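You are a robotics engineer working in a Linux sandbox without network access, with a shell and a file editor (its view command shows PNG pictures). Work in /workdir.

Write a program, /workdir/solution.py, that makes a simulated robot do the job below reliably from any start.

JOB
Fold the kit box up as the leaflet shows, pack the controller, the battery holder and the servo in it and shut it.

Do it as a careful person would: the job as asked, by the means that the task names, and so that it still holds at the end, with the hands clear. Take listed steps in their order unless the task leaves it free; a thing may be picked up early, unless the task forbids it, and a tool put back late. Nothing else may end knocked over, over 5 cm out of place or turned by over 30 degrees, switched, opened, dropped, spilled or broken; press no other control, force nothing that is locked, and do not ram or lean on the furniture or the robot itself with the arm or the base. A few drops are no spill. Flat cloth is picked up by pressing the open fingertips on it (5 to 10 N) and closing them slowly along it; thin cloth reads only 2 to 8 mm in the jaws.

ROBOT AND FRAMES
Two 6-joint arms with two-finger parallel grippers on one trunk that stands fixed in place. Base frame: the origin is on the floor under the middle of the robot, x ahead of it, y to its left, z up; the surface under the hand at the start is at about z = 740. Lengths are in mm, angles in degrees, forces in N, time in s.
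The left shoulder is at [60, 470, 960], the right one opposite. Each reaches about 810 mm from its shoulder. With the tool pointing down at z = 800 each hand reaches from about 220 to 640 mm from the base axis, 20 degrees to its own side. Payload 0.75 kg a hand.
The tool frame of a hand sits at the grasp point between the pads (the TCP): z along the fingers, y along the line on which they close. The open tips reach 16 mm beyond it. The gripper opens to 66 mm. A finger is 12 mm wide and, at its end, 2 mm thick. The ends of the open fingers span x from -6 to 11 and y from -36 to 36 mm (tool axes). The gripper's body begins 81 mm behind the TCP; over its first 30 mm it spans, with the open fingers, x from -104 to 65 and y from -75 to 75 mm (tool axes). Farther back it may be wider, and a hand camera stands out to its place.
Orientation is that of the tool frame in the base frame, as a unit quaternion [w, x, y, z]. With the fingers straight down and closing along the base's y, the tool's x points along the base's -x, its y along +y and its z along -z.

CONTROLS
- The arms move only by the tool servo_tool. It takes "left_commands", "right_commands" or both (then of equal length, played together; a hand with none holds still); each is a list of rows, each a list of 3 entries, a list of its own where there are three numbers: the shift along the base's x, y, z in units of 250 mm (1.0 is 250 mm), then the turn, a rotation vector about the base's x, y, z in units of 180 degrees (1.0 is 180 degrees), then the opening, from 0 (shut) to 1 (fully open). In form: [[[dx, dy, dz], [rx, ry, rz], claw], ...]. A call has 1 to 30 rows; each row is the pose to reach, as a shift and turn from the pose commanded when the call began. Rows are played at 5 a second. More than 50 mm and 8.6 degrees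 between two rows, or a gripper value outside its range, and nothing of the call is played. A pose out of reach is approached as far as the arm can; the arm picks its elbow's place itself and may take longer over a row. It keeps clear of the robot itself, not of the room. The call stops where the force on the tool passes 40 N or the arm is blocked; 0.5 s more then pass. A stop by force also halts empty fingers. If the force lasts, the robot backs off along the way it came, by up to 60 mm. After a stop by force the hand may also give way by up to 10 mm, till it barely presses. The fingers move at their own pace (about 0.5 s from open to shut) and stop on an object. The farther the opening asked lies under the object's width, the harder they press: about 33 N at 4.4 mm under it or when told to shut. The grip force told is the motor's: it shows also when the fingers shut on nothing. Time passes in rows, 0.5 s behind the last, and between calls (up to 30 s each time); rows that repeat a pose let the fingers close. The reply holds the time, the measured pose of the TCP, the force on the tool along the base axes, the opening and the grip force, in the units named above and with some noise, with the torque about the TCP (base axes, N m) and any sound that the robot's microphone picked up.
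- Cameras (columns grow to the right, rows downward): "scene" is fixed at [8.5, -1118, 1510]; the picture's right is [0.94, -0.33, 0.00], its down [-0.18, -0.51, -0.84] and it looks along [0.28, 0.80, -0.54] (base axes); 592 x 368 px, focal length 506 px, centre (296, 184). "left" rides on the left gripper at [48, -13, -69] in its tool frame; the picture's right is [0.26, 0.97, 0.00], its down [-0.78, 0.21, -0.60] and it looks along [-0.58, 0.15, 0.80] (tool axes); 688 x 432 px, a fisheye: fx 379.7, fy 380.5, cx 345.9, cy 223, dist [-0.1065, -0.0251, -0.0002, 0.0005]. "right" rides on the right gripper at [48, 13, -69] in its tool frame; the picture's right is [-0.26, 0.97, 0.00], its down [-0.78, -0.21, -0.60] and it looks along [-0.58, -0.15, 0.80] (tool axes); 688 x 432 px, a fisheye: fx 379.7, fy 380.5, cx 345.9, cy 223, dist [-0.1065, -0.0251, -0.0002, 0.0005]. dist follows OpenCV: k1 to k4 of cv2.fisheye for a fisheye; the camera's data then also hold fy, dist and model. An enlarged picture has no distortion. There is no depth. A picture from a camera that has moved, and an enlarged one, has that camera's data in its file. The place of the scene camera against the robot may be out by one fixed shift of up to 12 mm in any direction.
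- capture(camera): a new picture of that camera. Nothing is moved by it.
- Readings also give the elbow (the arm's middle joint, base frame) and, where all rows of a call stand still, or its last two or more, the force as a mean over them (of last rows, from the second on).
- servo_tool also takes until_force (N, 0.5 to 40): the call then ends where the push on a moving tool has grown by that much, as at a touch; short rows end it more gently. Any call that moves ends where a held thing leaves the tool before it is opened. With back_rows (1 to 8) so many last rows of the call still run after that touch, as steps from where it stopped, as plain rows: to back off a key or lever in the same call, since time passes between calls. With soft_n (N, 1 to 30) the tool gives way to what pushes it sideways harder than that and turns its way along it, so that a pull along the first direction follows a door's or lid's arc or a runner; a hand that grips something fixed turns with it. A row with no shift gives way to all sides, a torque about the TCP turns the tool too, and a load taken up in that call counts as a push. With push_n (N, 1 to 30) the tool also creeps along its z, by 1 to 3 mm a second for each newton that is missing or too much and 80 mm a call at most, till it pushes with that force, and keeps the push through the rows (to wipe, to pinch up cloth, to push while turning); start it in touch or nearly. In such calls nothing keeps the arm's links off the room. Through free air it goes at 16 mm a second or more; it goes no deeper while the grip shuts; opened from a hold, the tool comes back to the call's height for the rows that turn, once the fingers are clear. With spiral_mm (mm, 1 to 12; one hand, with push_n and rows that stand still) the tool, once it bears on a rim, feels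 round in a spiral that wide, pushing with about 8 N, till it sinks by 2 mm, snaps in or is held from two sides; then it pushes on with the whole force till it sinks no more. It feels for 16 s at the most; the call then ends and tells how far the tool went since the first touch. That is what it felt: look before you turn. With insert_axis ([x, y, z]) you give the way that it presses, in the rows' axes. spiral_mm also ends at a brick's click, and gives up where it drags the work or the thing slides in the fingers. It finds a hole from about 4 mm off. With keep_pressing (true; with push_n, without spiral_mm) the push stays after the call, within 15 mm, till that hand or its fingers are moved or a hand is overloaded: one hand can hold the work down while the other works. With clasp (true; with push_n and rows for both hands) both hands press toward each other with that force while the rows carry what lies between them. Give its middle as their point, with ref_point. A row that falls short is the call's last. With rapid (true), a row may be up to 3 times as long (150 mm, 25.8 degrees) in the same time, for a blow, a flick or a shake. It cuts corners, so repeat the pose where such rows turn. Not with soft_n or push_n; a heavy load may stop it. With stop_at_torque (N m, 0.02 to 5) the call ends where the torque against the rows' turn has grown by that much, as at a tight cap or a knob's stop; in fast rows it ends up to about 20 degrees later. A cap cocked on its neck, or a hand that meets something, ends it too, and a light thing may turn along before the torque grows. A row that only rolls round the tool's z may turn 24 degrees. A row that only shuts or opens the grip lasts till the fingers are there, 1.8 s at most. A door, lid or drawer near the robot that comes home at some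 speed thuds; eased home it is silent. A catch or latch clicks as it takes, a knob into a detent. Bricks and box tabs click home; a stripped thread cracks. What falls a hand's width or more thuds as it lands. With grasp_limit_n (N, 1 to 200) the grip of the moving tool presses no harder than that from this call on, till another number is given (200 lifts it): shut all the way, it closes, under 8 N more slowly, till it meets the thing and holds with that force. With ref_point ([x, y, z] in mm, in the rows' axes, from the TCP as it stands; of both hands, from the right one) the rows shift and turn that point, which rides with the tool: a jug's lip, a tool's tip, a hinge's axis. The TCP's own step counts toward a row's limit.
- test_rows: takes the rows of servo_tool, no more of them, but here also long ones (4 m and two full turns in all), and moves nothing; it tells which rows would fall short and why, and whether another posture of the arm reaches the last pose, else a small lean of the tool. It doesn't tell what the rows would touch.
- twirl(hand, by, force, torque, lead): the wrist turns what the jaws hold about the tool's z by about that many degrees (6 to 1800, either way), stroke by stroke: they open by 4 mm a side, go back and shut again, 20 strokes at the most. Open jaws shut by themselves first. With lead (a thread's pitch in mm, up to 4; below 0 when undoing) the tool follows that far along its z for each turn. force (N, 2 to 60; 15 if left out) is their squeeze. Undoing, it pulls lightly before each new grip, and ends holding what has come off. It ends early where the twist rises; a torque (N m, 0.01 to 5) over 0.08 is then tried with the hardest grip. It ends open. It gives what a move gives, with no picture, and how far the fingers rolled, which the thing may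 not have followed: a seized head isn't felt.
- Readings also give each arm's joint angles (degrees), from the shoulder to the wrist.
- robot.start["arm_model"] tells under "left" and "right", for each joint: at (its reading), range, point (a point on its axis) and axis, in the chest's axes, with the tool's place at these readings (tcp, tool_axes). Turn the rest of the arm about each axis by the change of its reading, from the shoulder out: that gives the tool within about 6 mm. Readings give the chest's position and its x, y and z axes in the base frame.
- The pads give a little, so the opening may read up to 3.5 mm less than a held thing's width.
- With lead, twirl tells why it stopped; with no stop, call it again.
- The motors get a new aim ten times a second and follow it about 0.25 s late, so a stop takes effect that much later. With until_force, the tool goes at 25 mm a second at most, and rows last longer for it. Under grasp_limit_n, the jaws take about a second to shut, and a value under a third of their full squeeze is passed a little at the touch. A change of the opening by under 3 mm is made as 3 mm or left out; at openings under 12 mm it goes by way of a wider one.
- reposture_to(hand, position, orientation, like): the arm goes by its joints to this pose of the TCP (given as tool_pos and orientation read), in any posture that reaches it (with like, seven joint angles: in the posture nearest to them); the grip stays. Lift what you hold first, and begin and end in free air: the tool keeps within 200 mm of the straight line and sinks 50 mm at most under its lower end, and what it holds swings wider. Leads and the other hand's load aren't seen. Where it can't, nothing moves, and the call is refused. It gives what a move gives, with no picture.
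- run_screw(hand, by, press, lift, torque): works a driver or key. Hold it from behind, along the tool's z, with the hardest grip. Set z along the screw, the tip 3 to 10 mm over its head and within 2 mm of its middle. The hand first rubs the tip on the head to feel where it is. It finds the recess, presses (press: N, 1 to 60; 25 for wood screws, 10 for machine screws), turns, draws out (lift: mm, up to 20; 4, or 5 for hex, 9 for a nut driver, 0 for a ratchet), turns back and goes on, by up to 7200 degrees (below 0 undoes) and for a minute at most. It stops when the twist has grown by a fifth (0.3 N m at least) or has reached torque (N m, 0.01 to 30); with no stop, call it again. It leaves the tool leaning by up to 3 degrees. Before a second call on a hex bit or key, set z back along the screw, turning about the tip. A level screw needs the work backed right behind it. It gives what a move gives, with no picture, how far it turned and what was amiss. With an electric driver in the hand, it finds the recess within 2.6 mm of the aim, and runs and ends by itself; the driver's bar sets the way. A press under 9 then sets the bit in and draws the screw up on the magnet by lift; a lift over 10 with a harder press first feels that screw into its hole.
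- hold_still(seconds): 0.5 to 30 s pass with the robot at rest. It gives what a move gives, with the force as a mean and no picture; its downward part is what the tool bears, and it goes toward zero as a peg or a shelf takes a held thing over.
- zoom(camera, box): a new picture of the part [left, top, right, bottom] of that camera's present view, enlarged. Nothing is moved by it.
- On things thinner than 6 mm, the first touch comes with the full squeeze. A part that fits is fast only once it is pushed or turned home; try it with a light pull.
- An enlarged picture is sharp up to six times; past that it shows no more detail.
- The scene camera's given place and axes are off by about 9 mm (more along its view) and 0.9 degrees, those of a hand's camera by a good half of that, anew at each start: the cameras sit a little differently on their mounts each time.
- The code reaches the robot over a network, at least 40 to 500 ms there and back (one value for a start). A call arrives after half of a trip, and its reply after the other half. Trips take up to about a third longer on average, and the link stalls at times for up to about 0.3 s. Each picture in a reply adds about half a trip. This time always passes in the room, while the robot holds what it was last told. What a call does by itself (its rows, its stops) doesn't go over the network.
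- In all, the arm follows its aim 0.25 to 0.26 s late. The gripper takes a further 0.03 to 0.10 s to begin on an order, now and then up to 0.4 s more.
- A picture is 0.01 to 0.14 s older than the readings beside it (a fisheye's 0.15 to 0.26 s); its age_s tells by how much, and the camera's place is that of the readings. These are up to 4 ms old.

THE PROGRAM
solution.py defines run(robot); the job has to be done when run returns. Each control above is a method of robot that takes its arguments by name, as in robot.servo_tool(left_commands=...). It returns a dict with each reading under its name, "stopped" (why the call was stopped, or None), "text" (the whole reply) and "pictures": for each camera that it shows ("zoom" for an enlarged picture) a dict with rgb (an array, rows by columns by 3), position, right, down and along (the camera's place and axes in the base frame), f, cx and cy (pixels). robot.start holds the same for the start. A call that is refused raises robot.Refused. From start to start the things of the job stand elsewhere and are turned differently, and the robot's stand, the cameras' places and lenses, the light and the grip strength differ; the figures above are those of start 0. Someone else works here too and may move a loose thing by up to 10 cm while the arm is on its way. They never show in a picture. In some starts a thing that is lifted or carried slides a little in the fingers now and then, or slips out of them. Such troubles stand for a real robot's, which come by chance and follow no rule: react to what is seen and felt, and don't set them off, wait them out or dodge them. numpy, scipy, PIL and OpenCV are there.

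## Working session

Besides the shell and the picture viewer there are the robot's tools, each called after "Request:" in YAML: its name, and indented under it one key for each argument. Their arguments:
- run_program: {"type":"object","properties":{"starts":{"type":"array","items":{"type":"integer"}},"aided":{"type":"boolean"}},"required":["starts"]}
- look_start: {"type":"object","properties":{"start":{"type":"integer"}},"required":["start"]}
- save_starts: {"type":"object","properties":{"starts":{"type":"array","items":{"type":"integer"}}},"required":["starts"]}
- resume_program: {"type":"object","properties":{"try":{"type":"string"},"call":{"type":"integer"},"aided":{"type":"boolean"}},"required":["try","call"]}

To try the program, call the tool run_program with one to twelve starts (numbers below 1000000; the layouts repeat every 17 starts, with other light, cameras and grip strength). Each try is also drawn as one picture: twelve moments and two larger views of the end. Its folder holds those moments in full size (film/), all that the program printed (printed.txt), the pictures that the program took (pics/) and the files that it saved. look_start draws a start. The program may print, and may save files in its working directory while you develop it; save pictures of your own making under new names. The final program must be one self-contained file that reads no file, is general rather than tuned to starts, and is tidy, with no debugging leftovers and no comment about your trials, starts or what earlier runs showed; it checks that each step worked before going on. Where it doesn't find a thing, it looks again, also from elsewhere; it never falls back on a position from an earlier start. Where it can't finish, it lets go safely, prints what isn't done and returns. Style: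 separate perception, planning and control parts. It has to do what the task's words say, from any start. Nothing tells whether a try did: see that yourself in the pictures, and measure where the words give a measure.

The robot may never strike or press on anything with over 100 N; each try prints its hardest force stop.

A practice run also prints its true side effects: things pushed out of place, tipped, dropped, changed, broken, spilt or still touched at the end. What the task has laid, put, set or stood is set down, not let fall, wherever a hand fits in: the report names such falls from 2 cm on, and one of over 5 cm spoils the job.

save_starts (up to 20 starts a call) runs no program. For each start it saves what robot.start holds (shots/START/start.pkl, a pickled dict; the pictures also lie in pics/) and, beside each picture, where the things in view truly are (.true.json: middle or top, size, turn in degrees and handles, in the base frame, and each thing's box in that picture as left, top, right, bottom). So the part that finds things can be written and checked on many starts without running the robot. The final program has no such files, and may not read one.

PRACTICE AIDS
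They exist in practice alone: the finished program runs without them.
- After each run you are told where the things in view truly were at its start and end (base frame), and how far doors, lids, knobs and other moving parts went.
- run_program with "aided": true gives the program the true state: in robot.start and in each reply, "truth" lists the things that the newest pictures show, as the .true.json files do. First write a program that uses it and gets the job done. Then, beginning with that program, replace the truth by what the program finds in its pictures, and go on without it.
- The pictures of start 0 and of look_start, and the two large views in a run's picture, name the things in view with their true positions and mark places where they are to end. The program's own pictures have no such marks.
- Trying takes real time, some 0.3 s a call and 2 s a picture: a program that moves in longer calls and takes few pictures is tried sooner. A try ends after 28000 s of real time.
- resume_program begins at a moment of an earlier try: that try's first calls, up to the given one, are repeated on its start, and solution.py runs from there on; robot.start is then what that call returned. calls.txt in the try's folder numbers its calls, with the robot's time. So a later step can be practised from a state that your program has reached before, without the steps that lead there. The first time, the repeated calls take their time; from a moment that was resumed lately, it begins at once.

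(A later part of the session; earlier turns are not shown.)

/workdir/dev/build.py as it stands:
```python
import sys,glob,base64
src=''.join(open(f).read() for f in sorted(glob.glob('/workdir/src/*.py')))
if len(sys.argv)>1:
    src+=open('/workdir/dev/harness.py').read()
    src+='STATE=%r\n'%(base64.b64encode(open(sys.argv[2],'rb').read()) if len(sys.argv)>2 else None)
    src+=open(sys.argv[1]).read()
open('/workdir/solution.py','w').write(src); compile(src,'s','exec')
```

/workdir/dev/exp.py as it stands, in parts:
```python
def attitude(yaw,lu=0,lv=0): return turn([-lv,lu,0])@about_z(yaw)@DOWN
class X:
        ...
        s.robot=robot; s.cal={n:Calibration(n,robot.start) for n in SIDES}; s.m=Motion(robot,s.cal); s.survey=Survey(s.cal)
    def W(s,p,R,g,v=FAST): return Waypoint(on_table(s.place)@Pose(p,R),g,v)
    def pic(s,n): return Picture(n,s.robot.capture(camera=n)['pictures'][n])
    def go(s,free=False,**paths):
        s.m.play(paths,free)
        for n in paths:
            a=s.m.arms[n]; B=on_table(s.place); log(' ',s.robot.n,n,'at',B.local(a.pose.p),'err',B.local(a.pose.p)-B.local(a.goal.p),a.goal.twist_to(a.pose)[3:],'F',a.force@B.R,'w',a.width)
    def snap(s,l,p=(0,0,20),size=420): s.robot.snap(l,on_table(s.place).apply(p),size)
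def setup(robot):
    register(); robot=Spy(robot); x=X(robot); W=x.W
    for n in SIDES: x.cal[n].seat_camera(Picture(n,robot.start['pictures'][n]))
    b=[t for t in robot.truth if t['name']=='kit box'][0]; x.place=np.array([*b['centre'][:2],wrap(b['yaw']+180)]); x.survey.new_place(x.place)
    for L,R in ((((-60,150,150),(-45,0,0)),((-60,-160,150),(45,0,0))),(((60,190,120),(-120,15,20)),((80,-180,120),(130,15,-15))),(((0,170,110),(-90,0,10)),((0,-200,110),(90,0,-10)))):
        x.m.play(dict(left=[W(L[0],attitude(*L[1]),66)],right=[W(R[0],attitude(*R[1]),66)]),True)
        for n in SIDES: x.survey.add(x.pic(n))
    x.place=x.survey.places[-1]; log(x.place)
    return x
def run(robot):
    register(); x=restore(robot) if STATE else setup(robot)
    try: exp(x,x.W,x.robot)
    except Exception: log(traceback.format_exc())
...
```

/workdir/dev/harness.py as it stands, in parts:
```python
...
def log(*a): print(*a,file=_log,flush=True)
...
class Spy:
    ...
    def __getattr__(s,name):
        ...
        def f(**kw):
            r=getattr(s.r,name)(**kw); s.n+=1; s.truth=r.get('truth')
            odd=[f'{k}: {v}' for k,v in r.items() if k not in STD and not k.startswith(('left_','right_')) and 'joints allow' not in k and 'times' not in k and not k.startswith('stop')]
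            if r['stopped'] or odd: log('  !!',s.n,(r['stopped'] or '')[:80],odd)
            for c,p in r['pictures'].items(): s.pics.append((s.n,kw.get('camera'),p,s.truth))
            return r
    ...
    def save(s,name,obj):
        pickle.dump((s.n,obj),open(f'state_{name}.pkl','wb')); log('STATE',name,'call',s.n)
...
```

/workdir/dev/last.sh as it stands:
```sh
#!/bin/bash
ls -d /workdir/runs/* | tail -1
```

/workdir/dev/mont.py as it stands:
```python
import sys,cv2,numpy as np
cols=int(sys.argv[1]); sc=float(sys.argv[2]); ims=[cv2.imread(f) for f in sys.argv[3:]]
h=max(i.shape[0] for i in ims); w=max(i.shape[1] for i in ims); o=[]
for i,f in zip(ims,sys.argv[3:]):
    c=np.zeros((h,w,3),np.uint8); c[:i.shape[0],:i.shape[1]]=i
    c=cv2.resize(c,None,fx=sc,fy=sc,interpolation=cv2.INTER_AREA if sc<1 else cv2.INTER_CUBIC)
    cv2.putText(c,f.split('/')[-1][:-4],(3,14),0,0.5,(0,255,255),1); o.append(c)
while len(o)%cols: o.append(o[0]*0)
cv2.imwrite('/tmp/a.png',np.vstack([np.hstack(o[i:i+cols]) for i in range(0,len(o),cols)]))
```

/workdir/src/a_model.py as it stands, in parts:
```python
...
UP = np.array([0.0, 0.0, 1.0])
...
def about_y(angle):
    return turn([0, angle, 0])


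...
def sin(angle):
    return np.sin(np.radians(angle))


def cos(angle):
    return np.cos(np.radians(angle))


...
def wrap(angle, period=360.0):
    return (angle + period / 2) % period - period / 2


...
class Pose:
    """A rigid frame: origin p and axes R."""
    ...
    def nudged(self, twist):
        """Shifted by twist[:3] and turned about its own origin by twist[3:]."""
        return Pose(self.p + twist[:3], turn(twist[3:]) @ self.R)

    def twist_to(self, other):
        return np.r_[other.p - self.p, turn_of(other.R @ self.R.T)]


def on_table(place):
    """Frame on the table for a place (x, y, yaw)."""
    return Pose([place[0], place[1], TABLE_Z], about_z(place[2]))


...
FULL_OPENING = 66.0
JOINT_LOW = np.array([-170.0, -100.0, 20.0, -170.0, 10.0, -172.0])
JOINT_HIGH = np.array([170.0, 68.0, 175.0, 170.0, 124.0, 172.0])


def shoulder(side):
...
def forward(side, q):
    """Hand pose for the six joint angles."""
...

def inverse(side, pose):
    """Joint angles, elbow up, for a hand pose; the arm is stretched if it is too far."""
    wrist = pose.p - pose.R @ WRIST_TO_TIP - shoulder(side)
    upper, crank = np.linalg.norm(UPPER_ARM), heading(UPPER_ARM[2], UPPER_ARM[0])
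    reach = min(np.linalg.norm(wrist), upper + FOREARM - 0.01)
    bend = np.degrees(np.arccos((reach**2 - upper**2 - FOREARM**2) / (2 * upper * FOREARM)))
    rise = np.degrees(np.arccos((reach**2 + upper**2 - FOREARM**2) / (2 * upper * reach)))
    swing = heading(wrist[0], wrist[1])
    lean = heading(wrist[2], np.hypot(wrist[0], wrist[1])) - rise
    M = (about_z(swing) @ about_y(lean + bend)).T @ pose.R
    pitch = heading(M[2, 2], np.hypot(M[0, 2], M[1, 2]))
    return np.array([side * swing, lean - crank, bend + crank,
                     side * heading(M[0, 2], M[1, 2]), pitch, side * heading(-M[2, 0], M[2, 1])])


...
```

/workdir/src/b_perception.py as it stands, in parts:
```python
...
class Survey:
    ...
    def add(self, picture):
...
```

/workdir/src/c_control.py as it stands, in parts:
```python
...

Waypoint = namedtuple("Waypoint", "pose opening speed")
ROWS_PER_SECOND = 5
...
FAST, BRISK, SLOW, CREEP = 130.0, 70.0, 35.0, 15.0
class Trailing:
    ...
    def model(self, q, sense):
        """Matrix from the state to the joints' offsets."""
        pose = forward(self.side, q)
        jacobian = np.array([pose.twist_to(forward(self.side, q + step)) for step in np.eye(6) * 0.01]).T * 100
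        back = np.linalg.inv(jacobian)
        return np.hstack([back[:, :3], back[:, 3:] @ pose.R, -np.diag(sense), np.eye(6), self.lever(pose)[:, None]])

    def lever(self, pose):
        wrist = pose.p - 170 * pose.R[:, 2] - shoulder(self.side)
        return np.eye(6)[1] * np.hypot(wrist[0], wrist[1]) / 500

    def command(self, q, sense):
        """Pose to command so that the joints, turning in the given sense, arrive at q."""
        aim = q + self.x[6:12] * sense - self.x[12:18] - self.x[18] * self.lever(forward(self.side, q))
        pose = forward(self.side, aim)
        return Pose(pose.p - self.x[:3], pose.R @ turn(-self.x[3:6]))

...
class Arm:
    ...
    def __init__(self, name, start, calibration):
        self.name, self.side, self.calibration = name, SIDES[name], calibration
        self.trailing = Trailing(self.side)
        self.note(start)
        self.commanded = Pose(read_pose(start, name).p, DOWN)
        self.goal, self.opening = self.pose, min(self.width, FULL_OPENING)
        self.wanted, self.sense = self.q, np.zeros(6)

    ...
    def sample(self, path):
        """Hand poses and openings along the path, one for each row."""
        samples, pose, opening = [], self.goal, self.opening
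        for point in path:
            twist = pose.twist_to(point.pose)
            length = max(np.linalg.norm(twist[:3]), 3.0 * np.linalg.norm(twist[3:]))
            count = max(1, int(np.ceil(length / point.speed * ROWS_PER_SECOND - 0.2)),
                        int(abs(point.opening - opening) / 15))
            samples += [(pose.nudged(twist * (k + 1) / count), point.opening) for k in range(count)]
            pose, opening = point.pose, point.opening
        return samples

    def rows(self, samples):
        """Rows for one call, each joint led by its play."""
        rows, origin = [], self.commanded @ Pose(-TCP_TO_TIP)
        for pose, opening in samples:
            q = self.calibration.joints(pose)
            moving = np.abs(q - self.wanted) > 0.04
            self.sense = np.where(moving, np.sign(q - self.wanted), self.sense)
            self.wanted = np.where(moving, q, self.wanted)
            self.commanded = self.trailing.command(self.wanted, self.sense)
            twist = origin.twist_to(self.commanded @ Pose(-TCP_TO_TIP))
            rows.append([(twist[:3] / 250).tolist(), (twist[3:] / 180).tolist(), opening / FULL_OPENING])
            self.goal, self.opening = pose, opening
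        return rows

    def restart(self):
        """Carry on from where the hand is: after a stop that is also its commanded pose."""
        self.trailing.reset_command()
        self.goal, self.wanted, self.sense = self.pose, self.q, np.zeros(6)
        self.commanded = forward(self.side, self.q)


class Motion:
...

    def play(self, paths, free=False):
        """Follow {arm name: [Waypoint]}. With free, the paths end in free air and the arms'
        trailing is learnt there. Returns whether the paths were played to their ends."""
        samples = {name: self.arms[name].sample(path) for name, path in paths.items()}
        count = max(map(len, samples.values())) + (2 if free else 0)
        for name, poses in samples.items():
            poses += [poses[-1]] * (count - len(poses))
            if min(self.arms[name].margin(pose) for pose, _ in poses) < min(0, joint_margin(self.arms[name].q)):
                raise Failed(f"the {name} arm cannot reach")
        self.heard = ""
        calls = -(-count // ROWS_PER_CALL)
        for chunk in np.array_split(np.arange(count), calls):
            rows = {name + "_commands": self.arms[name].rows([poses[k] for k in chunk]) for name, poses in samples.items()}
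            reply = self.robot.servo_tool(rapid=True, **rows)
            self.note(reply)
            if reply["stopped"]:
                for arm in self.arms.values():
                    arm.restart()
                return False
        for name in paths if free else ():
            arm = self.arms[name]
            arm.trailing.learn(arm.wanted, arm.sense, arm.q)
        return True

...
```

```bash
cd /workdir && python3 - <<'E'
import re
s=open('src/c_control.py').read()
s=s.replace('''Waypoint = namedtuple("Waypoint", "pose opening speed")''','''Waypoint = namedtuple("Waypoint", "pose opening speed push", defaults=[np.zeros(3)])''')
s=s.replace('''        pose = forward(self.side, q)
        jacobian = np.array([pose.twist_to(forward(self.side, q + step)) for step in np.eye(6) * 0.01]).T * 100
        back = np.linalg.inv(jacobian)
''','''        pose, back = forward(self.side, q), np.linalg.inv(jacobian(self.side, q))
''')
s=s.replace('''    def command(self, q, sense):
        """Pose to command so that the joints, turning in the given sense, arrive at q."""
        aim = q + self.x[6:12] * sense - self.x[12:18] - self.x[18] * self.lever(forward(self.side, q))
''','''    def command(self, q, sense, push):
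        """Pose to command so that the joints, turning in the given sense, arrive at q and the
        fingertips push with the given force."""
        aim = q + self.x[6:12] * sense - self.x[12:18] - self.x[18] * self.lever(forward(self.side, q))
        if push.any():
            aim += push @ jacobian(self.side, q)[:3] / JOINT_STIFFNESS
''')
s=s.replace('''        self.goal, self.opening = self.pose, min(self.width, FULL_OPENING)
''','''        self.goal, self.opening, self.push = self.pose, min(self.width, FULL_OPENING), np.zeros(3)
''')
s=s.replace('''        samples, pose, opening = [], self.goal, self.opening
''','''        samples, pose, opening, push = [], self.goal, self.opening, self.push
''')
s=s.replace('''            samples += [(pose.nudged(twist * (k + 1) / count), point.opening) for k in range(count)]
            pose, opening = point.pose, point.opening
''','''            samples += [(pose.nudged(twist * part), point.opening, push + (point.push - push) * part)
                        for part in np.arange(1, count + 1) / count]
            pose, opening, push = point.pose, point.opening, point.push
''')
s=s.replace('for pose, opening in samples:','for pose, opening, push in samples:')
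s=s.replace('self.trailing.command(self.wanted, self.sense)','self.trailing.command(self.wanted, self.sense, push)')
s=s.replace('            self.goal, self.opening = pose, opening\n','            self.goal, self.opening, self.push = pose, opening, push\n')
s=s.replace('self.goal, self.wanted, self.sense = self.pose, self.q, np.zeros(6)','self.goal, self.push, self.wanted, self.sense = self.pose, np.zeros(3), self.q, np.zeros(6)')
s=s.replace('for pose, _ in poses','for pose, _, _ in poses')
open('src/c_control.py','w').write(s)
s=open('src/a_model.py').read()
s=s.replace('''def inverse(side, pose):''','''def jacobian(side, q):
    """Shift and turn of the hand for a degree of each joint."""
    pose = forward(side, q)
    return np.array([pose.twist_to(forward(side, q + step)) for step in np.eye(6) * 0.01]).T * 100


def inverse(side, pose):''')
s=s.replace('''JOINT_HIGH = np.array([170.0, 68.0, 175.0, 170.0, 124.0, 172.0])
''','''JOINT_HIGH = np.array([170.0, 68.0, 175.0, 170.0, 124.0, 172.0])
JOINT_STIFFNESS = np.array([58.0, 52.0, 79.0, 21.0, 21.0, 15.0])  # N mm per square degree
''')
open('src/a_model.py','w').write(s)
s=open('dev/e1.py').read()
s=s.replace("def W(s,p,R,g,v=FAST): return Waypoint(on_table(s.place)@Pose(p,R),g,v)","def W(s,p,R,g,v=FAST,F=(0,0,0),at=(0,0,0)): return Waypoint(on_table(s.place)@Pose(p,R)@Pose(-np.array(at,float)),g,v,on_table(s.place).R@np.array(F,float))")
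s=s.replace("    x.place=x.survey.places[-1]; log(x.place)\n","""    x.place=x.survey.places[-1]; log(x.place)
    for d in ((14,10,-14),(-10,14,12),(-14,-12,-12),(12,-14,12),(0,0,-14)):
        x.m.play(dict(left=[W(np.add((0,170,110),d),attitude(-90,0,10),66,SLOW)],right=[W(np.add((0,-200,110),d),attitude(90,0,-10),66,SLOW)]),True)
    robot.save('setup',x)
""")
open('dev/e1.py','w').write(s)
E
cat dev/e1.py > dev/exp.py; cat >> dev/exp.py <<'E'
def exp(x,W,robot):
    RL=attitude(-90,0,35); RR=attitude(90,10,-30); at=(0,-33,0)
    print((RR@np.array(at)))
    x.go(True,left=[W((0,20,20),RL,0)],right=[W((152,-20,18),RR,66,at=at)])
    x.go(left=[W((0,20,3),RL,0,SLOW),W((0,20,2),RL,0,SLOW,(0,0,-14))],right=[W((150,-20,0),RR,66,SLOW,at=at),W((149,-20,-0.5),RR,66,SLOW,(0,0,-1.5),at=at)])
    x.snap('ready',(100,0,20),260)
    path=[W((142.3,-20,-0.5),RR,66,CREEP,(-1.5,0,-1.5),at=at),W((142,-20,-0.5),RR,66,CREEP,(-9,0,-1.5),at=at),W((142,-20,-0.5),RR,66,CREEP,(-9,0,-1.5),at=at)]
    x.go(right=path); x.snap('push',(100,0,20),260)
    def arc(a,r=9,t=3): return W((91.5+50.8*cos(a),-20,50.8*sin(a)),RR,66,SLOW,(-r*cos(a)-t*sin(a),0,-r*sin(a)+t*cos(a)),at=at)
    for aa in ((5,10,15,20),(30,40),(50,60)):
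        x.go(right=[arc(a) for a in aa]); x.snap('lift',(100,0,20),260)
    x.go(right=[W((150,-20,60),RR,66,BRISK,at=at)]); x.snap('off',(100,0,20),260)
    robot.hold_still(seconds=10); x.snap('later',(100,0,20),260)
E
python3 dev/build.py dev/exp.py
```

```text
(no output)
```

Request:
run_program:
  starts: [14]
  aided: true

```text
start 14: the program ran to its end; ended at 47 s after 29 calls; force stops 0; side effects: kit box is still touched; picture: runs/011_start14/film.png
truly, at the start (base frame, mm): kit box middle [388.0, -5.0, 741.0], turned 162.0 degrees; controller middle [630.0, 164.0, 750.0], turned 20.0 degrees; kit box inside top [388.0, -7.0, 743.0], turned 162.0 degrees; battery holder middle [434.0, 233.0, 750.0], turned -120.0 degrees; servo middle [321.0, 323.0, 750.0], turned 115.0 degrees; kit box back wall middle [354.0, -112.0, 741.0], turned to -0.0 degrees (shut 90.0, open 0.0); kit box right side middle [277.0, 31.0, 741.0], turned to 0.0 degrees (shut 90.0, open 0.0); kit box right back ear middle [243.0, -76.0, 741.0], turned to 0.0 degrees (shut 90.0, open 0.0); kit box front wall middle [422.0, 102.0, 741.0], turned to -0.0 degrees (shut 90.0, open 0.0); kit box left side middle [500.0, -41.0, 741.0], turned to 0.0 degrees (shut 90.0, open 0.0); kit box left back ear middle [466.0, -147.0, 741.0], turned to 0.0 degrees (shut 90.0, open 0.0); kit box right front ear middle [311.0, 138.0, 741.0], turned to -0.0 degrees (shut 90.0, open 0.0); kit box wall top middle [431.0, 130.0, 741.0], turned to -0.0 degrees (shut 90.0, open 0.0); kit box lid middle [321.0, -214.0, 741.0], turned to 0.0 degrees (shut 90.0, open 0.0); kit box inner wall middle [440.0, 157.0, 741.0], turned to -0.0 degrees (shut 90.0, open 0.0); kit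 box left front ear middle [534.0, 67.0, 741.0], turned to -0.0 degrees (shut 90.0, open 0.0)
truly, at the end (base frame, mm): kit box middle [385.0, -7.0, 741.0], turned 160.0 degrees; controller middle [630.0, 164.0, 750.0], turned 20.0 degrees; kit box inside top [384.0, -8.0, 743.0], turned 160.0 degrees; battery holder middle [434.0, 233.0, 750.0], turned -120.0 degrees; servo middle [321.0, 323.0, 750.0], turned 115.0 degrees; kit box left side middle [495.0, -46.0, 746.0], turned to 9.4 degrees (shut 90.0, open 0.0); kit box front wall middle [423.0, 99.0, 742.0], turned to 0.0 degrees (shut 90.0, open 0.0); kit box wall top middle [433.0, 126.0, 742.0], turned to -0.0 degrees (shut 90.0, open 0.0); kit box left back ear middle [457.0, -152.0, 746.0], turned to 0.0 degrees (shut 90.0, open 0.0); kit box right side middle [274.0, 33.0, 742.0], turned to 0.1 degrees (shut 90.0, open 0.0); kit box back wall middle [347.0, -113.0, 741.0], turned to 0.0 degrees (shut 90.0, open 0.0); kit box inner wall middle [442.0, 153.0, 742.0], turned to -0.0 degrees (shut 90.0, open 0.0); kit box left front ear middle [533.0, 59.0, 746.0], turned to 0.0 degrees (shut 90.0, open 0.0); kit box right front ear middle [313.0, 139.0, 742.0], turned to 0.0 degrees (shut 90.0, open 0.0); kit box right back ear middle [237.0, -72.0, 742.0], turned to 0.1 degrees (shut 90.0, open 0.0); kit box left lid wing middle [410.0, -252.0, 742.0], turned to 0.0 degrees (shut 90.0, open 0.0)
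truly, parts that move: kit box back wall turns from 90 (shut) to 0 (open) degrees: -0 at the start, -0 to -0 on the way, 0 at the end; kit box right side turns from 90 (shut) to 0 (open) degrees: 0 at the start, 0 to 0.1 on the way, 0.1 at the end; kit box right back ear turns from 90 (shut) to 0 (open) degrees: 0 at the start, 0 to 0.1 on the way, 0.1 at the end; kit box front wall turns from 90 (shut) to 0 (open) degrees: -0 at the start, -0 to -0 on the way, 0 at the end; kit box left side turns from 90 (shut) to 0 (open) degrees: 0 at the start, 0 to 23.6 on the way, 9.4 at the end; kit box left back ear turns from 90 (shut) to 0 (open) degrees: 0 at the start, 0 to 0 on the way, 0 at the end; kit box right front ear turns from 90 (shut) to 0 (open) degrees: -0 at the start, -0 to -0 on the way, 0 at the end; kit box wall top turns from 90 (shut) to 0 (open) degrees: -0 at the start, -0 to -0 on the way, -0 at the end
[32.5  1.5 -5.5]
```

```bash
cd /workdir && d=$(sh dev/last.sh); cat $d/log.txt; python3 dev/mont.py 3 0.6 $d/s0*.png
```

```text
[386.6  -5.9 -17.1]
STATE setup call 14
  15 left at [-0.2 20.3 20. ] err [-0.2  0.3 -0. ] [ 0.2  0.2 -0. ] F [-13.3   6.9   5.5] w 0.0
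  15 right at [119.5 -22.5  21.3] err [ 0.1 -1.  -2.2] [-0.3  0.1  0.3] F [-15.5 -17.5   4.2] w 66.0
  16 left at [ 0.8 19.   6.7] err [ 0.8 -1.   4.7] [-0.3 -0.3 -0. ] F [ 2.1  3.1 26.4] w 0.0
  16 right at [118.2 -21.1   9.1] err [1.7 0.3 4.2] [ 0.2 -0.5  0.1] F [ 6.2  4.5 -0.1] w 65.8
[17] s1 ready: box [388.0, -5.0, 741.0] -18 tilt 0 ns=0 fs=0 nfe=0 ffe=0 nbe=0 fbe=0 front=0 top=-0 inner=-0 back=0 fw=0
  18 right at [111.7 -21.9   8.9] err [ 2.2 -0.4  3.9] [ 0.3 -0.6  0.2] F [24.2 16.2 -0.2] w 66.0
[19] s2 push: box [388.0, -5.0, 741.0] -18 tilt 0 ns=0 fs=0 nfe=0 ffe=0 nbe=0 fbe=0 front=0 top=-0 inner=-0 back=0 fw=0
  20 right at [109.5 -25.3  18.2] err [ 2.7 -3.8 -4.6] [-0.5 -0.1  0.7] F [24.4 17.6 -9.9] w 66.1
[21] s3 lift: box [387.0, -6.0, 741.0] -19 tilt 0 ns=0 fs=10 nfe=0 ffe=0 nbe=0 fbe=0 front=0 top=-0 inner=-0 back=0 fw=0
  22 right at [103.6 -29.4  29.4] err [ 5.7 -7.9 -8.7] [-1.   0.1  0.3] F [29.3 19.4 -6.5] w 66.1
[23] s4 lift: box [385.0, -7.0, 741.0] -20 tilt 0 ns=0 fs=24 nfe=0 ffe=0 nbe=0 fbe=0 front=0 top=-0 inner=-0 back=0 fw=0
  24 right at [ 64.9 -27.6  26.4] err [-19.5  -6.1 -23.1] [-1.9  2.7  1.8] F [13.6 16.5 -7.6] w 66.0
[25] s5 lift: box [385.0, -7.0, 741.0] -20 tilt 0 ns=0 fs=9 nfe=0 ffe=0 nbe=0 fbe=0 front=0 top=-0 inner=-0 back=0 fw=0
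  26 right at [115.7 -23.2  64. ] err [-1.8 -1.8 -1.5] [-0.2 -0.1 -0.1] F [-14.3 -17.6   2.6] w 66.0
[27] s6 off: box [385.0, -7.0, 741.0] -20 tilt 0 ns=0 fs=9 nfe=0 ffe=0 nbe=0 fbe=0 front=0 top=-0 inner=-0 back=0 fw=0
[29] s7 later: box [385.0, -7.0, 741.0] -20 tilt 0 ns=0 fs=9 nfe=0 ffe=0 nbe=0 fbe=0 front=0 top=-0 inner=-0 back=0 fw=0
```

View /tmp/a.png

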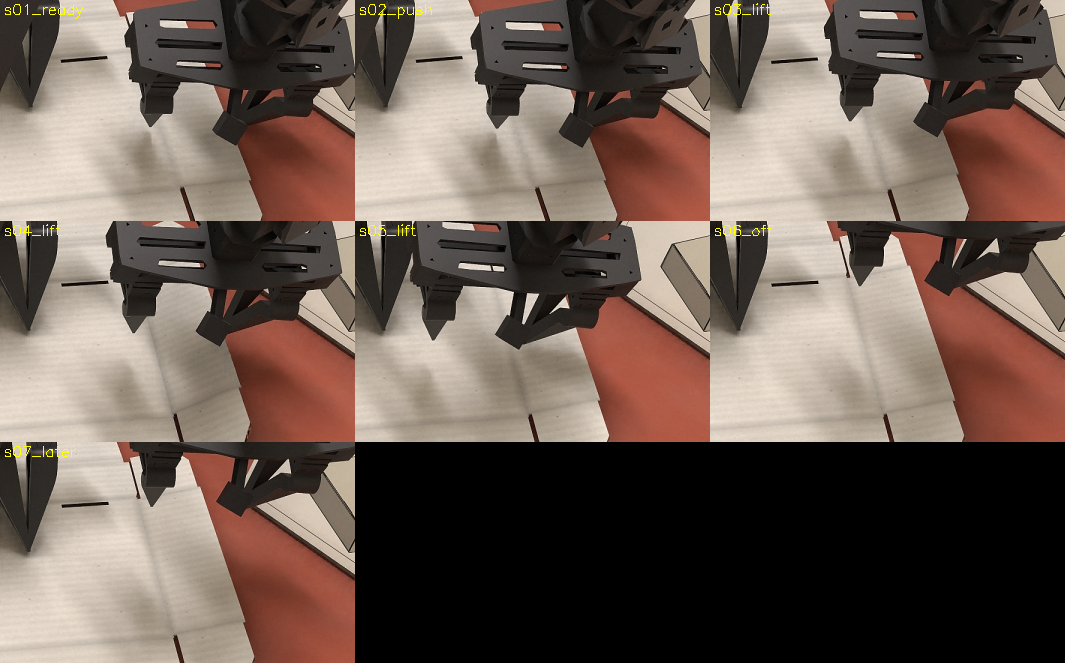

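```bash
cd /workdir && python3 - <<'E'
s=open('dev/e1.py').read()
a=s.index("    def W(s,"); b=s.index("\n",a)
s=s[:a]+'''    def W(s,p,R,g,v=FAST,F=(0,0,0),f=0):
        at=np.array([0,f*g/2,0]); low=min((R@(np.array([xx,ss*(g/2+t),0])-at))[2] for xx in(-4.8,5) for ss in(-1,1) for t in(0,2.35))
        return Waypoint(on_table(s.place)@Pose(np.array(p,float)-UP*low,R)@Pose(-at),g,v,on_table(s.place).R@np.array(F,float))
    def truebox(s):
        b=[t for t in s.robot.truth if t['name']=='kit box'][0]; return np.array([*b['centre'][:2],wrap(b['yaw']+180)])'''+s[b:]
open('dev/e1.py','w').write(s)
E
cat dev/e1.py > dev/exp.py; cat >> dev/exp.py <<'E'
def exp(x,W,robot):
    RL=attitude(-90,0,35); RR=attitude(90,8,-30); f=-1
    x.go(True,left=[W((0,20,20),RL,0)],right=[W((152,0,18),RR,66,f=f)])
    x.go(left=[W((0,20,3),RL,0,SLOW),W((0,20,2),RL,0,SLOW,(0,0,-14))],right=[W((150,0,0),RR,66,SLOW,f=f),W((149,0,-0.5),RR,66,SLOW,(0,0,-2.5),f=f)])
    path=[W((142.3,0,-0.5),RR,66,CREEP,(-2.5,0,-2.5),f=f),W((142,0,-0.5),RR,66,CREEP,(-9,0,-2.5),f=f),W((142,0,-0.5),RR,66,CREEP,(-9,0,-2.5),f=f)]
    def arc(a,r=9,t=3,R=RR,L=50.8): return W((91.5+L*cos(a),0,L*sin(a)),R,66,SLOW,(-r*cos(a)-t*sin(a),0,-r*sin(a)+t*cos(a)),f=f)
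    x.go(right=path+[arc(a) for a in (8,16,24,32,38)]); x.snap('lift',(100,0,20),260)
    R2=attitude(90,30,-25)
    x.go(right=[W((140,0,25),RR,66,SLOW,f=f),W((150,0,15),RR,66,SLOW,f=f),W((148,0,4),R2,66,BRISK,f=f),W((136,0,3),R2,66,SLOW,f=f)]); x.snap('under',(100,0,20),260)
    x.go(right=[arc(a,1,3,R2,42) for a in (15,30,45,60)]); x.snap('60',(100,0,20),260)
    for top in (75,90,105,120,135):
        x.go(right=[arc(a,0,3,attitude(90,30-(a-60)*.2,-25),42) for a in range(60,top+1,15)]); x.snap('top',(100,0,20),260)
        x.go(right=[arc(a,0,0,attitude(90,30-(a-60)*.2,-25),42) for a in (top-15,top-30,top-45)]); x.snap('back',(100,0,20),260)
    x.go(right=[W((130,0,80),RR,66,BRISK,f=f)],left=[W((0,20,30),RL,0,BRISK),W((0,120,100),RL,0)]); x.snap('off',(100,0,20),260)
    robot.hold_still(seconds=30); x.snap('later',(100,0,20),260)
    R=attitude(45,0,0)
    x.go(True,right=[W((0,-75,80),R,0),W((0,-75,20),R,0,BRISK)])
    x.go(right=[W((0,-75,3),R,0,SLOW),W((0,-75,2),R,0,SLOW,(0,0,-5))]); x.snap('press')
    x.go(right=[W((0,-80,2),R,0,SLOW,(0,-4,-5)),W((0,-135,2),R,0,SLOW,(0,-4,-5))]); x.snap('drag')
    x.go(right=[W((-5,-135,2),R,0,SLOW,(-4,0,-5)),W((-50,-135,2),R,0,SLOW,(-4,0,-5))]); x.snap('drag')
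E
python3 dev/build.py dev/exp.py runs/011_start14/state_setup.pkl
```

```text
(no output)
```

Request:
resume_program:
  try: "011_start14"
  call: 14
  aided: true

```text
start 14: the program ran to its end; ended at 30 s after 4 calls; force stops 1, the hardest at 40 N; side effects: none; picture: runs/012_start14/film.png
truly, at the start (base frame, mm): kit box middle [388.0, -5.0, 741.0], turned 162.0 degrees; controller middle [630.0, 164.0, 750.0], turned 20.0 degrees; kit box inside top [388.0, -7.0, 743.0], turned 162.0 degrees; battery holder middle [434.0, 233.0, 750.0], turned -120.0 degrees; servo middle [321.0, 323.0, 750.0], turned 115.0 degrees; kit box back wall middle [354.0, -112.0, 741.0], turned to -0.0 degrees (shut 90.0, open 0.0); kit box right side middle [277.0, 31.0, 741.0], turned to 0.0 degrees (shut 90.0, open 0.0); kit box right back ear middle [243.0, -76.0, 741.0], turned to 0.0 degrees (shut 90.0, open 0.0); kit box front wall middle [422.0, 102.0, 741.0], turned to -0.0 degrees (shut 90.0, open 0.0); kit box left side middle [500.0, -41.0, 741.0], turned to 0.0 degrees (shut 90.0, open 0.0); kit box left back ear middle [466.0, -147.0, 741.0], turned to 0.0 degrees (shut 90.0, open 0.0); kit box right front ear middle [311.0, 138.0, 741.0], turned to -0.0 degrees (shut 90.0, open 0.0); kit box wall top middle [431.0, 130.0, 741.0], turned to -0.0 degrees (shut 90.0, open 0.0); kit box lid middle [321.0, -214.0, 741.0], turned to 0.0 degrees (shut 90.0, open 0.0); kit box inner wall middle [440.0, 157.0, 741.0], turned to -0.0 degrees (shut 90.0, open 0.0); kit box left front ear middle [534.0, 67.0, 741.0], turned to -0.0 degrees (shut 90.0, open 0.0)
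truly, at the end (base frame, mm): kit box middle [383.0, -6.0, 741.0], turned 160.0 degrees; controller middle [630.0, 164.0, 750.0], turned 20.0 degrees; kit box inside top [382.0, -7.0, 743.0], turned 160.0 degrees; battery holder middle [434.0, 233.0, 750.0], turned -120.0 degrees; servo middle [321.0, 323.0, 750.0], turned 115.0 degrees; kit box left side middle [493.0, -45.0, 742.0], turned to 0.0 degrees (shut 90.0, open 0.0); kit box front wall middle [420.0, 100.0, 742.0], turned to 0.7 degrees (shut 90.0, open 0.0); kit box left back ear middle [455.0, -150.0, 742.0], turned to 0.1 degrees (shut 90.0, open 0.0); kit box wall top middle [430.0, 127.0, 742.0], turned to -0.0 degrees (shut 90.0, open 0.0); kit box left front ear middle [531.0, 61.0, 742.0], turned to 0.1 degrees (shut 90.0, open 0.0); kit box right side middle [272.0, 34.0, 742.0], turned to 0.1 degrees (shut 90.0, open 0.0); kit box back wall middle [345.0, -111.0, 742.0], turned to 0.0 degrees (shut 90.0, open 0.0); kit box inner wall middle [440.0, 154.0, 742.0], turned to -0.0 degrees (shut 90.0, open 0.0); kit box right front ear middle [310.0, 140.0, 742.0], turned to 0.0 degrees (shut 90.0, open 0.0); kit box right back ear middle [235.0, -72.0, 742.0], turned to 0.1 degrees (shut 90.0, open 0.0); kit box left lid wing middle [409.0, -251.0, 742.0], turned to 0.0 degrees (shut 90.0, open 0.0)
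truly, parts that move: kit box back wall turns from 90 (shut) to 0 (open) degrees: -0 at the start, -0 to -0 on the way, 0 at the end; kit box right side turns from 90 (shut) to 0 (open) degrees: 0 at the start, 0 to 0.1 on the way, 0.1 at the end; kit box right back ear turns from 90 (shut) to 0 (open) degrees: 0 at the start, 0 to 0.1 on the way, 0.1 at the end; kit box front wall turns from 90 (shut) to 0 (open) degrees: -0 at the start, -0 to 0.7 on the way, 0.7 at the end; kit box left side turns from 90 (shut) to 0 (open) degrees: 0 at the start, 0 to 0 on the way, 0 at the end; kit box left back ear turns from 90 (shut) to 0 (open) degrees: 0 at the start, 0 to 0.1 on the way, 0.1 at the end; kit box right front ear turns from 90 (shut) to 0 (open) degrees: -0 at the start, -0 to -0 on the way, 0 at the end; kit box wall top turns from 90 (shut) to 0 (open) degrees: -0 at the start, -0 to -0 on the way, -0 at the end
```

```bash
cd /workdir && d=$(sh dev/last.sh); cat $d/log.txt; python3 dev/mont.py 4 0.45 $d/s*_*.png
```

```text
  15 left at [-0.6 20.5 22.5] err [-0.6  0.5 -0.4] [ 0.5 -0.  -0.3] F [-14.1   7.7   5.5] w 0.0
  15 right at [118.8  -2.   24.2] err [-0.5 -0.8 -1. ] [-0.3  0.1  0.3] F [-16.  -19.7   4.5] w 66.0
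  16 left at [ 0.1 19.1  6.9] err [ 0.1 -0.9  2. ] [-0.3 -0.  -0. ] F [ 1.6  3.  25.6] w 0.0
  16 right at [117.   -0.5   8.2] err [0.7 0.7 1.5] [ 0.1 -0.4 -0. ] F [11.5 13.2 -0.7] w 65.9
  !! 17 stopped in row 10 (left hand): the force on the tool passed its limit at 40 N (t []
  17 right at [107.4  -7.1  22.3] err [0. 0. 0.] [0. 0. 0.] F [-10.1 -15.4   4.2] w 66.0
[18] s1 lift: box [383.0, -6.0, 741.0] -20 tilt 0 ns=0 fs=0 nfe=0 ffe=0 nbe=0 fbe=0 front=1 top=-0 inner=-0 back=0 fw=0
Traceback (most recent call last):
  File "solution.py", line 670, in run
    try: exp(x,x.W,x.robot)
         ~~~^^^^^^^^^^^^^^^
  File "solution.py", line 681, in exp
    x.go(right=[W((140,0,25),RR,66,SLOW,f=f),W((150,0,15),RR,66,SLOW,f=f),W((148,0,4),R2,66,BRISK,f=f),W((136,0,3),R2,66,SLOW,f=f)]); x.snap('under',(100,0,20),260)
    ~~~~^^^^^^^^^^^^^^^^^^^^^^^^^^^^^^^^^^^^^^^^^^^^^^^^^^^^^^^^^^^^^^^^^^^^^^^^^^^^^^^^^^^^^^^^^^^^^^^^^^^^^^^^^^^^^^^^^^^^^^^^^^^^
  File "solution.py", line 652, in go
    s.m.play(paths,free)
    ~~~~~~~~^^^^^^^^^^^^
  File "solution.py", line 580, in play
    raise Failed(f"the {name} arm cannot reach")
kit.Failed: the right arm cannot reach
```

View /tmp/a.png

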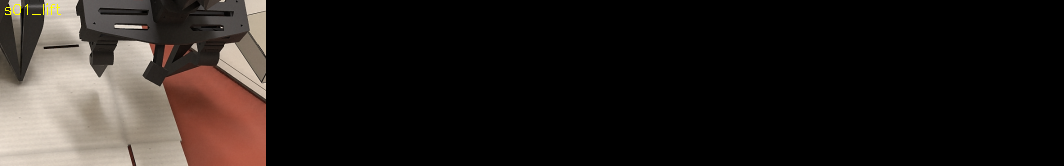

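```bash
cd /workdir && cat dev/e1.py > dev/exp.py; cat >> dev/exp.py <<'E'
def exp(x,W,robot):
    R=attitude(45,-15,-15); x.snap('start'); off=x.place-x.truebox()
    x.go(True,right=[W((0,-75,80),R,0),W((0,-75,20),R,0,BRISK)])
    x.go(right=[W((0,-75,4),R,0,SLOW),W((0,-75,3),R,0,SLOW,(0,0,-4))]); x.snap('press')
    x.go(right=[W((0,-80,3),R,0,SLOW,(0,-2,-4)),W((0,-135,3),R,0,SLOW,(0,-2,-4))]); x.snap('drag')
    x.go(right=[W((-5,-135,3),R,0,SLOW,(-2,0,-4)),W((-30,-135,3),R,0,SLOW,(-2,0,-4))]); x.snap('drag')
    x.go(right=[W((-30,-135,40),R,0,BRISK)]); x.snap('up'); x.place=x.truebox()+off
    def P(u,z,roll,g,F=0,v=SLOW): return W((u,-20,z),about_y(roll)@attitude(90,0,-25),g,v,(0,0,-F),f=1)
    x.go(True,right=[P(80,40,3,66,0,FAST),P(80,15,3,66)])
    x.go(right=[P(80,1,3,66),P(80,0,3,66,6),P(80,0,3,66,9)]); x.snap('down',(100,0,20),260)
    x.go(right=[P(82,3,1.5,60,9)]*3); x.snap('squeeze',(100,0,20),260)
    x.go(right=[P(84,3,-8,57,9)]); x.snap('roll',(100,0,20),260)
    x.go(right=[P(85,3,-16,57,9)]); x.snap('roll',(100,0,20),260)
    x.go(right=[P(86,3,-25,54,9)]); x.snap('roll',(100,0,20),260)
    x.go(right=[P(86,3,-35,54,9)]); x.snap('roll',(100,0,20),260)
    x.go(right=[P(80,8,-35,66,0),P(80,50,-10,66,0)]); x.snap('off',(100,0,20),260)
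E
python3 dev/build.py dev/exp.py runs/011_start14/state_setup.pkl
```

```text
(no output)
```

Request:
resume_program:
  try: "011_start14"
  call: 14
  aided: true

```text
start 14: the program ran to its end; ended at 52 s after 25 calls; force stops 0; side effects: none; picture: runs/013_start14/film.png
truly, at the start (base frame, mm): kit box middle [388.0, -5.0, 741.0], turned 162.0 degrees; controller middle [630.0, 164.0, 750.0], turned 20.0 degrees; kit box inside top [388.0, -7.0, 743.0], turned 162.0 degrees; battery holder middle [434.0, 233.0, 750.0], turned -120.0 degrees; servo middle [321.0, 323.0, 750.0], turned 115.0 degrees; kit box back wall middle [354.0, -112.0, 741.0], turned to -0.0 degrees (shut 90.0, open 0.0); kit box right side middle [277.0, 31.0, 741.0], turned to 0.0 degrees (shut 90.0, open 0.0); kit box right back ear middle [243.0, -76.0, 741.0], turned to 0.0 degrees (shut 90.0, open 0.0); kit box front wall middle [422.0, 102.0, 741.0], turned to -0.0 degrees (shut 90.0, open 0.0); kit box left side middle [500.0, -41.0, 741.0], turned to 0.0 degrees (shut 90.0, open 0.0); kit box left back ear middle [466.0, -147.0, 741.0], turned to 0.0 degrees (shut 90.0, open 0.0); kit box right front ear middle [311.0, 138.0, 741.0], turned to -0.0 degrees (shut 90.0, open 0.0); kit box wall top middle [431.0, 130.0, 741.0], turned to -0.0 degrees (shut 90.0, open 0.0); kit box lid middle [321.0, -214.0, 741.0], turned to 0.0 degrees (shut 90.0, open 0.0); kit box inner wall middle [440.0, 157.0, 741.0], turned to -0.0 degrees (shut 90.0, open 0.0); kit box left front ear middle [534.0, 67.0, 741.0], turned to -0.0 degrees (shut 90.0, open 0.0)
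truly, at the end (base frame, mm): kit box middle [378.0, -15.0, 741.0], turned 162.0 degrees; controller middle [630.0, 164.0, 750.0], turned 20.0 degrees; kit box inside top [377.0, -17.0, 743.0], turned 162.0 degrees; battery holder middle [434.0, 233.0, 750.0], turned -120.0 degrees; kit box left side middle [490.0, -51.0, 742.0], turned to 0.1 degrees (shut 90.0, open 0.0); kit box inner wall middle [430.0, 146.0, 742.0], turned to -0.0 degrees (shut 90.0, open 0.0); kit box left back ear middle [455.0, -157.0, 742.0], turned to 0.2 degrees (shut 90.0, open 0.0); kit box wall top middle [421.0, 119.0, 742.0], turned to -0.0 degrees (shut 90.0, open 0.0); kit box front wall middle [413.0, 92.0, 742.0], turned to 0.0 degrees (shut 90.0, open 0.0); kit box left front ear middle [524.0, 56.0, 742.0], turned to 0.0 degrees (shut 90.0, open 0.0); kit box back wall middle [343.0, -122.0, 742.0], turned to 0.0 degrees (shut 90.0, open 0.0); kit box right front ear middle [301.0, 128.0, 742.0], turned to -0.0 degrees (shut 90.0, open 0.0); kit box left lid wing middle [411.0, -260.0, 742.0], turned to 0.1 degrees (shut 90.0, open 0.0); kit box lid middle [311.0, -224.0, 742.0], turned to -0.1 degrees (shut 90.0, open 0.0); kit box right side middle [266.0, 21.0, 742.0], turned to 0.0 degrees (shut 90.0, open 0.0); leaflet middle [700.0, -183.0, 873.0], turned -81.0 degrees
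truly, parts that move: kit box back wall turns from 90 (shut) to 0 (open) degrees: -0 at the start, -0 to 0.1 on the way, 0 at the end; kit box right side turns from 90 (shut) to 0 (open) degrees: 0 at the start, 0 to 0 on the way, 0 at the end; kit box right back ear turns from 90 (shut) to 0 (open) degrees: 0 at the start, 0 to 0.1 on the way, 0.1 at the end; kit box front wall turns from 90 (shut) to 0 (open) degrees: -0 at the start, -0 to -0 on the way, 0 at the end; kit box left side turns from 90 (shut) to 0 (open) degrees: 0 at the start, -0.1 to 10.8 on the way, 0.1 at the end; kit box left back ear turns from 90 (shut) to 0 (open) degrees: 0 at the start, 0 to 0.2 on the way, 0.2 at the end; kit box right front ear turns from 90 (shut) to 0 (open) degrees: -0 at the start, -0 to -0 on the way, -0 at the end; kit box wall top turns from 90 (shut) to 0 (open) degrees: -0 at the start, -0 to -0 on the way, -0 at the end
```

```bash
cd /workdir && d=$(sh dev/last.sh); cat $d/log.txt; python3 dev/mont.py 4 0.45 $d/s*_*.png
```

```text
[15] s1 start: box [388.0, -5.0, 741.0] -18 tilt 0 nfe=-0 ffe=-0 nbe=0 front=-0 top=-0 inner=-0 back=-0 lid=0 nw=0 fw=0 flap=0
  16 right at [ -0.5 -75.9  20.4] err [-0.5 -0.9 -1.4] [0.  0.1 0.1] F [1.2 4.2 5.7] w 0.0
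  17 right at [  0.4 -76.1   5.2] err [ 0.4 -1.1  0.4] [ 0.   0.  -0.4] F [ -5.7 -14.9  15.9] w 0.0
[18] s2 press: box [388.0, -5.0, 741.0] -18 tilt 0 ns=0 fs=0 nfe=-0 ffe=-0 nbe=0 fbe=0 front=-0 top=-0 inner=-0 back=0 lid=-0
  19 right at [  -0.8 -133.6    5.6] err [-0.8  1.4  0.7] [-0.2 -0.   0.3] F [ 3.  17.5 -2.6] w 0.0
[20] s3 drag: box [384.0, -17.0, 741.0] -18 tilt 0 ns=0 fs=0 nbe=0 fbe=0 front=-0 top=-0 inner=-0 back=-0 lid=0 nw=0 fw=0
  21 right at [ -26.4 -135.7    5.5] err [ 3.6 -0.7  0.7] [-0.4 -0.4 -0.4] F [ 8.6 12.5 -2.8] w 0.0
[22] s4 drag: box [379.0, -15.0, 741.0] -18 tilt 0 ns=0 ffe=0 nbe=0 fbe=0 front=0 top=-0 inner=-0 back=-0 lid=0 nw=0 fw=0
  23 right at [ -32.  -134.1   41.1] err [-2.   0.9 -0.7] [-0.1  0.1  0.1] F [ -0.2  -2.5 -10.2] w 0.0
[24] s5 up: box [378.0, -15.0, 742.0] -18 tilt 0 ns=0 ffe=0 nbe=0 fbe=0 front=0 top=-0 inner=-0 back=-0 lid=0 nw=0 fw=0
  25 right at [109.2 -24.4  13.8] err [-3.8 -4.4 -5.1] [-0.5  0.7 -0.1] F [-11.  -14.8   6.3] w 66.0
  26 right at [113.3 -20.8   4.7] err [ 0.4 -0.8  0.7] [-0.2  0.1 -0.2] F [-11.5 -16.2  20.5] w 64.8
[27] s6 down: box [378.0, -15.0, 742.0] -18 tilt 0 ns=0 fs=-0 nfe=0 ffe=0 fbe=0 front=0 top=0 inner=-0 back=-0 lid=0 fw=0
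  28 right at [115.6 -21.7   4.6] err [ 3.6 -1.7 -1.4] [-0.2  0.3 -1. ] F [16.1 17.9  1.6] w 59.3
[29] s7 squeeze: box [378.0, -15.0, 741.0] -18 tilt 0 ns=0 fs=0 nfe=0 ffe=0 fbe=0 front=0 top=0 inner=-0 back=0 lid=-0 fw=0
  30 right at [114.1 -21.8   9.3] err [ 1.9 -1.8 -0.1] [-0.1  0.6 -1.1] F [12.3 12.3  5.7] w 57.8
[31] s8 roll: box [378.0, -15.0, 741.0] -18 tilt 0 ns=0 fs=11 nfe=-0 ffe=0 fbe=0 front=0 top=-0 inner=-0 back=0 lid=-0 fw=0
  32 right at [112.  -21.4  13.3] err [-0.4 -1.4 -0.2] [-0.3  0.6 -0.3] F [6.5 8.9 8.7] w 56.0
[33] s9 roll: box [378.0, -15.0, 741.0] -18 tilt 0 ns=0 fs=0 nfe=-0 ffe=0 fbe=0 front=0 top=-0 inner=-0 back=0 lid=-0 fw=0
  34 right at [108.4 -21.1  16.9] err [-2.  -1.1 -0.4] [-0.4  0.3 -0.2] F [3.2 9.3 6.4] w 52.4
[35] s10 roll: box [378.0, -15.0, 741.0] -18 tilt 0 ns=0 fs=0 nfe=-0 ffe=0 fbe=0 front=0 top=-0 inner=-0 back=0 lid=-0 fw=0
  36 right at [106.5 -20.7  20.8] err [-1.6 -0.7 -0.8] [-0.6  0.1  0.2] F [-4.7 -5.6 21.2] w 53.8
[37] s11 roll: box [378.0, -15.0, 741.0] -18 tilt 0 ns=0 fs=0 nfe=-0 ffe=0 fbe=0 front=0 top=-0 inner=-0 back=0 lid=-0 fw=0
  38 right at [113.4 -19.8  58.1] err [ 0.9  0.2 -0.1] [-0.2  0.1  0.3] F [-11.4 -17.2   2. ] w 65.8
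[39] s12 off: box [378.0, -15.0, 741.0] -18 tilt 0 ns=0 fs=0 nfe=-0 ffe=0 fbe=0 front=0 top=-0 inner=-0 back=0 lid=-0 fw=0
```

View /tmp/a.png

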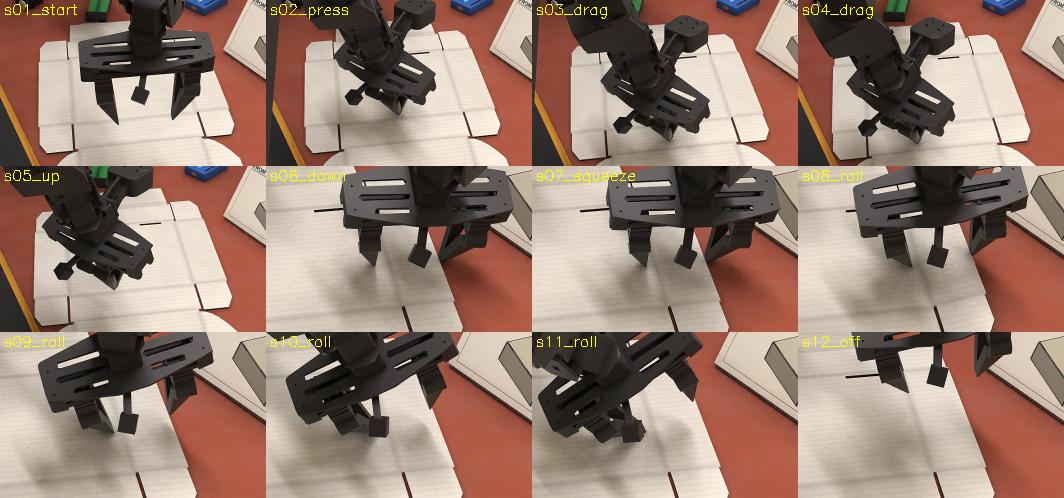

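```bash
cd /workdir && python3 - <<'E'
s=open('src/c_control.py').read()
s=s.replace("def play(self, paths, free=False):","def play(self, paths, free=False, **options):").replace("servo_tool(rapid=True, **rows)","servo_tool(rapid=True, **rows, **options)")
s=s.replace(""" - 0.2)),
                        int(abs(point.opening - opening) / 15))""",""" - 0.2)))""")
open('src/c_control.py','w').write(s)
s=open('dev/e1.py').read()
s=s.replace("def go(s,free=False,**paths):\n        s.m.play(paths,free)","def go(s,free=False,o={},**paths):\n        s.m.play(paths,free,**o)")
s=s.replace("'w',a.width)","'w',a.width,getattr(s.robot,'lastr',{}).get(n+'_finger_force'))")
open('dev/e1.py','w').write(s)
s=open('dev/harness.py').read()
s=s.replace("s.n+=1; s.truth=r.get('truth')","s.n+=1; s.truth=r.get('truth'); s.lastr=r")
open('dev/harness.py','w').write(s)
E
cat dev/e1.py > dev/exp.py; cat >> dev/exp.py <<'E'
def exp(x,W,robot):
  for s in(1,-1):
    def P(u,z,roll,g,F=0,v=SLOW): return W((s*u,-20,z),about_y(s*roll)@attitude(90,0,-20),g,v,(0,0,-F),f=s)
    x.go(True,right=[P(79,40,2.5,66,0,FAST),P(79,15,2.5,66)])
    x.go(right=[P(79,1,2.5,66),P(79,0,2.5,66,6),P(79,-.5,2.5,66,13)]); x.snap('down',(s*100,0,20),260)
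    if s==1:
        x.go(o=dict(grasp_limit_n=8),right=[P(79,-.5,2.5,66,13)._replace(opening=0)]*2); x.snap('squeeze',(s*100,0,20),260)
        x.go(right=[P(80,2.3,r,64,13,FAST)._replace(opening=0) for r in(-3,-9,-15,-21,-27)]); x.snap('roll',(s*100,0,20),260)
    else:
        x.go(right=[P(79.5,-.5,2.5,63,13)]*2+[P(u,2.3,r,g,13,FAST) for r,g,u in((-3,59.9,82),(-11,56.8,85),(-19,53.7,87),(-27,50.6,89))]); x.snap('roll',(s*100,0,20),260)
    x.go(o=dict(grasp_limit_n=200),right=[P(80,8,-27,66,0),P(80,50,-10,66,0,BRISK)]); x.snap('off',(s*100,0,20),260)
E
python3 dev/build.py dev/exp.py runs/011_start14/state_setup.pkl
```

```text
(no output)
```

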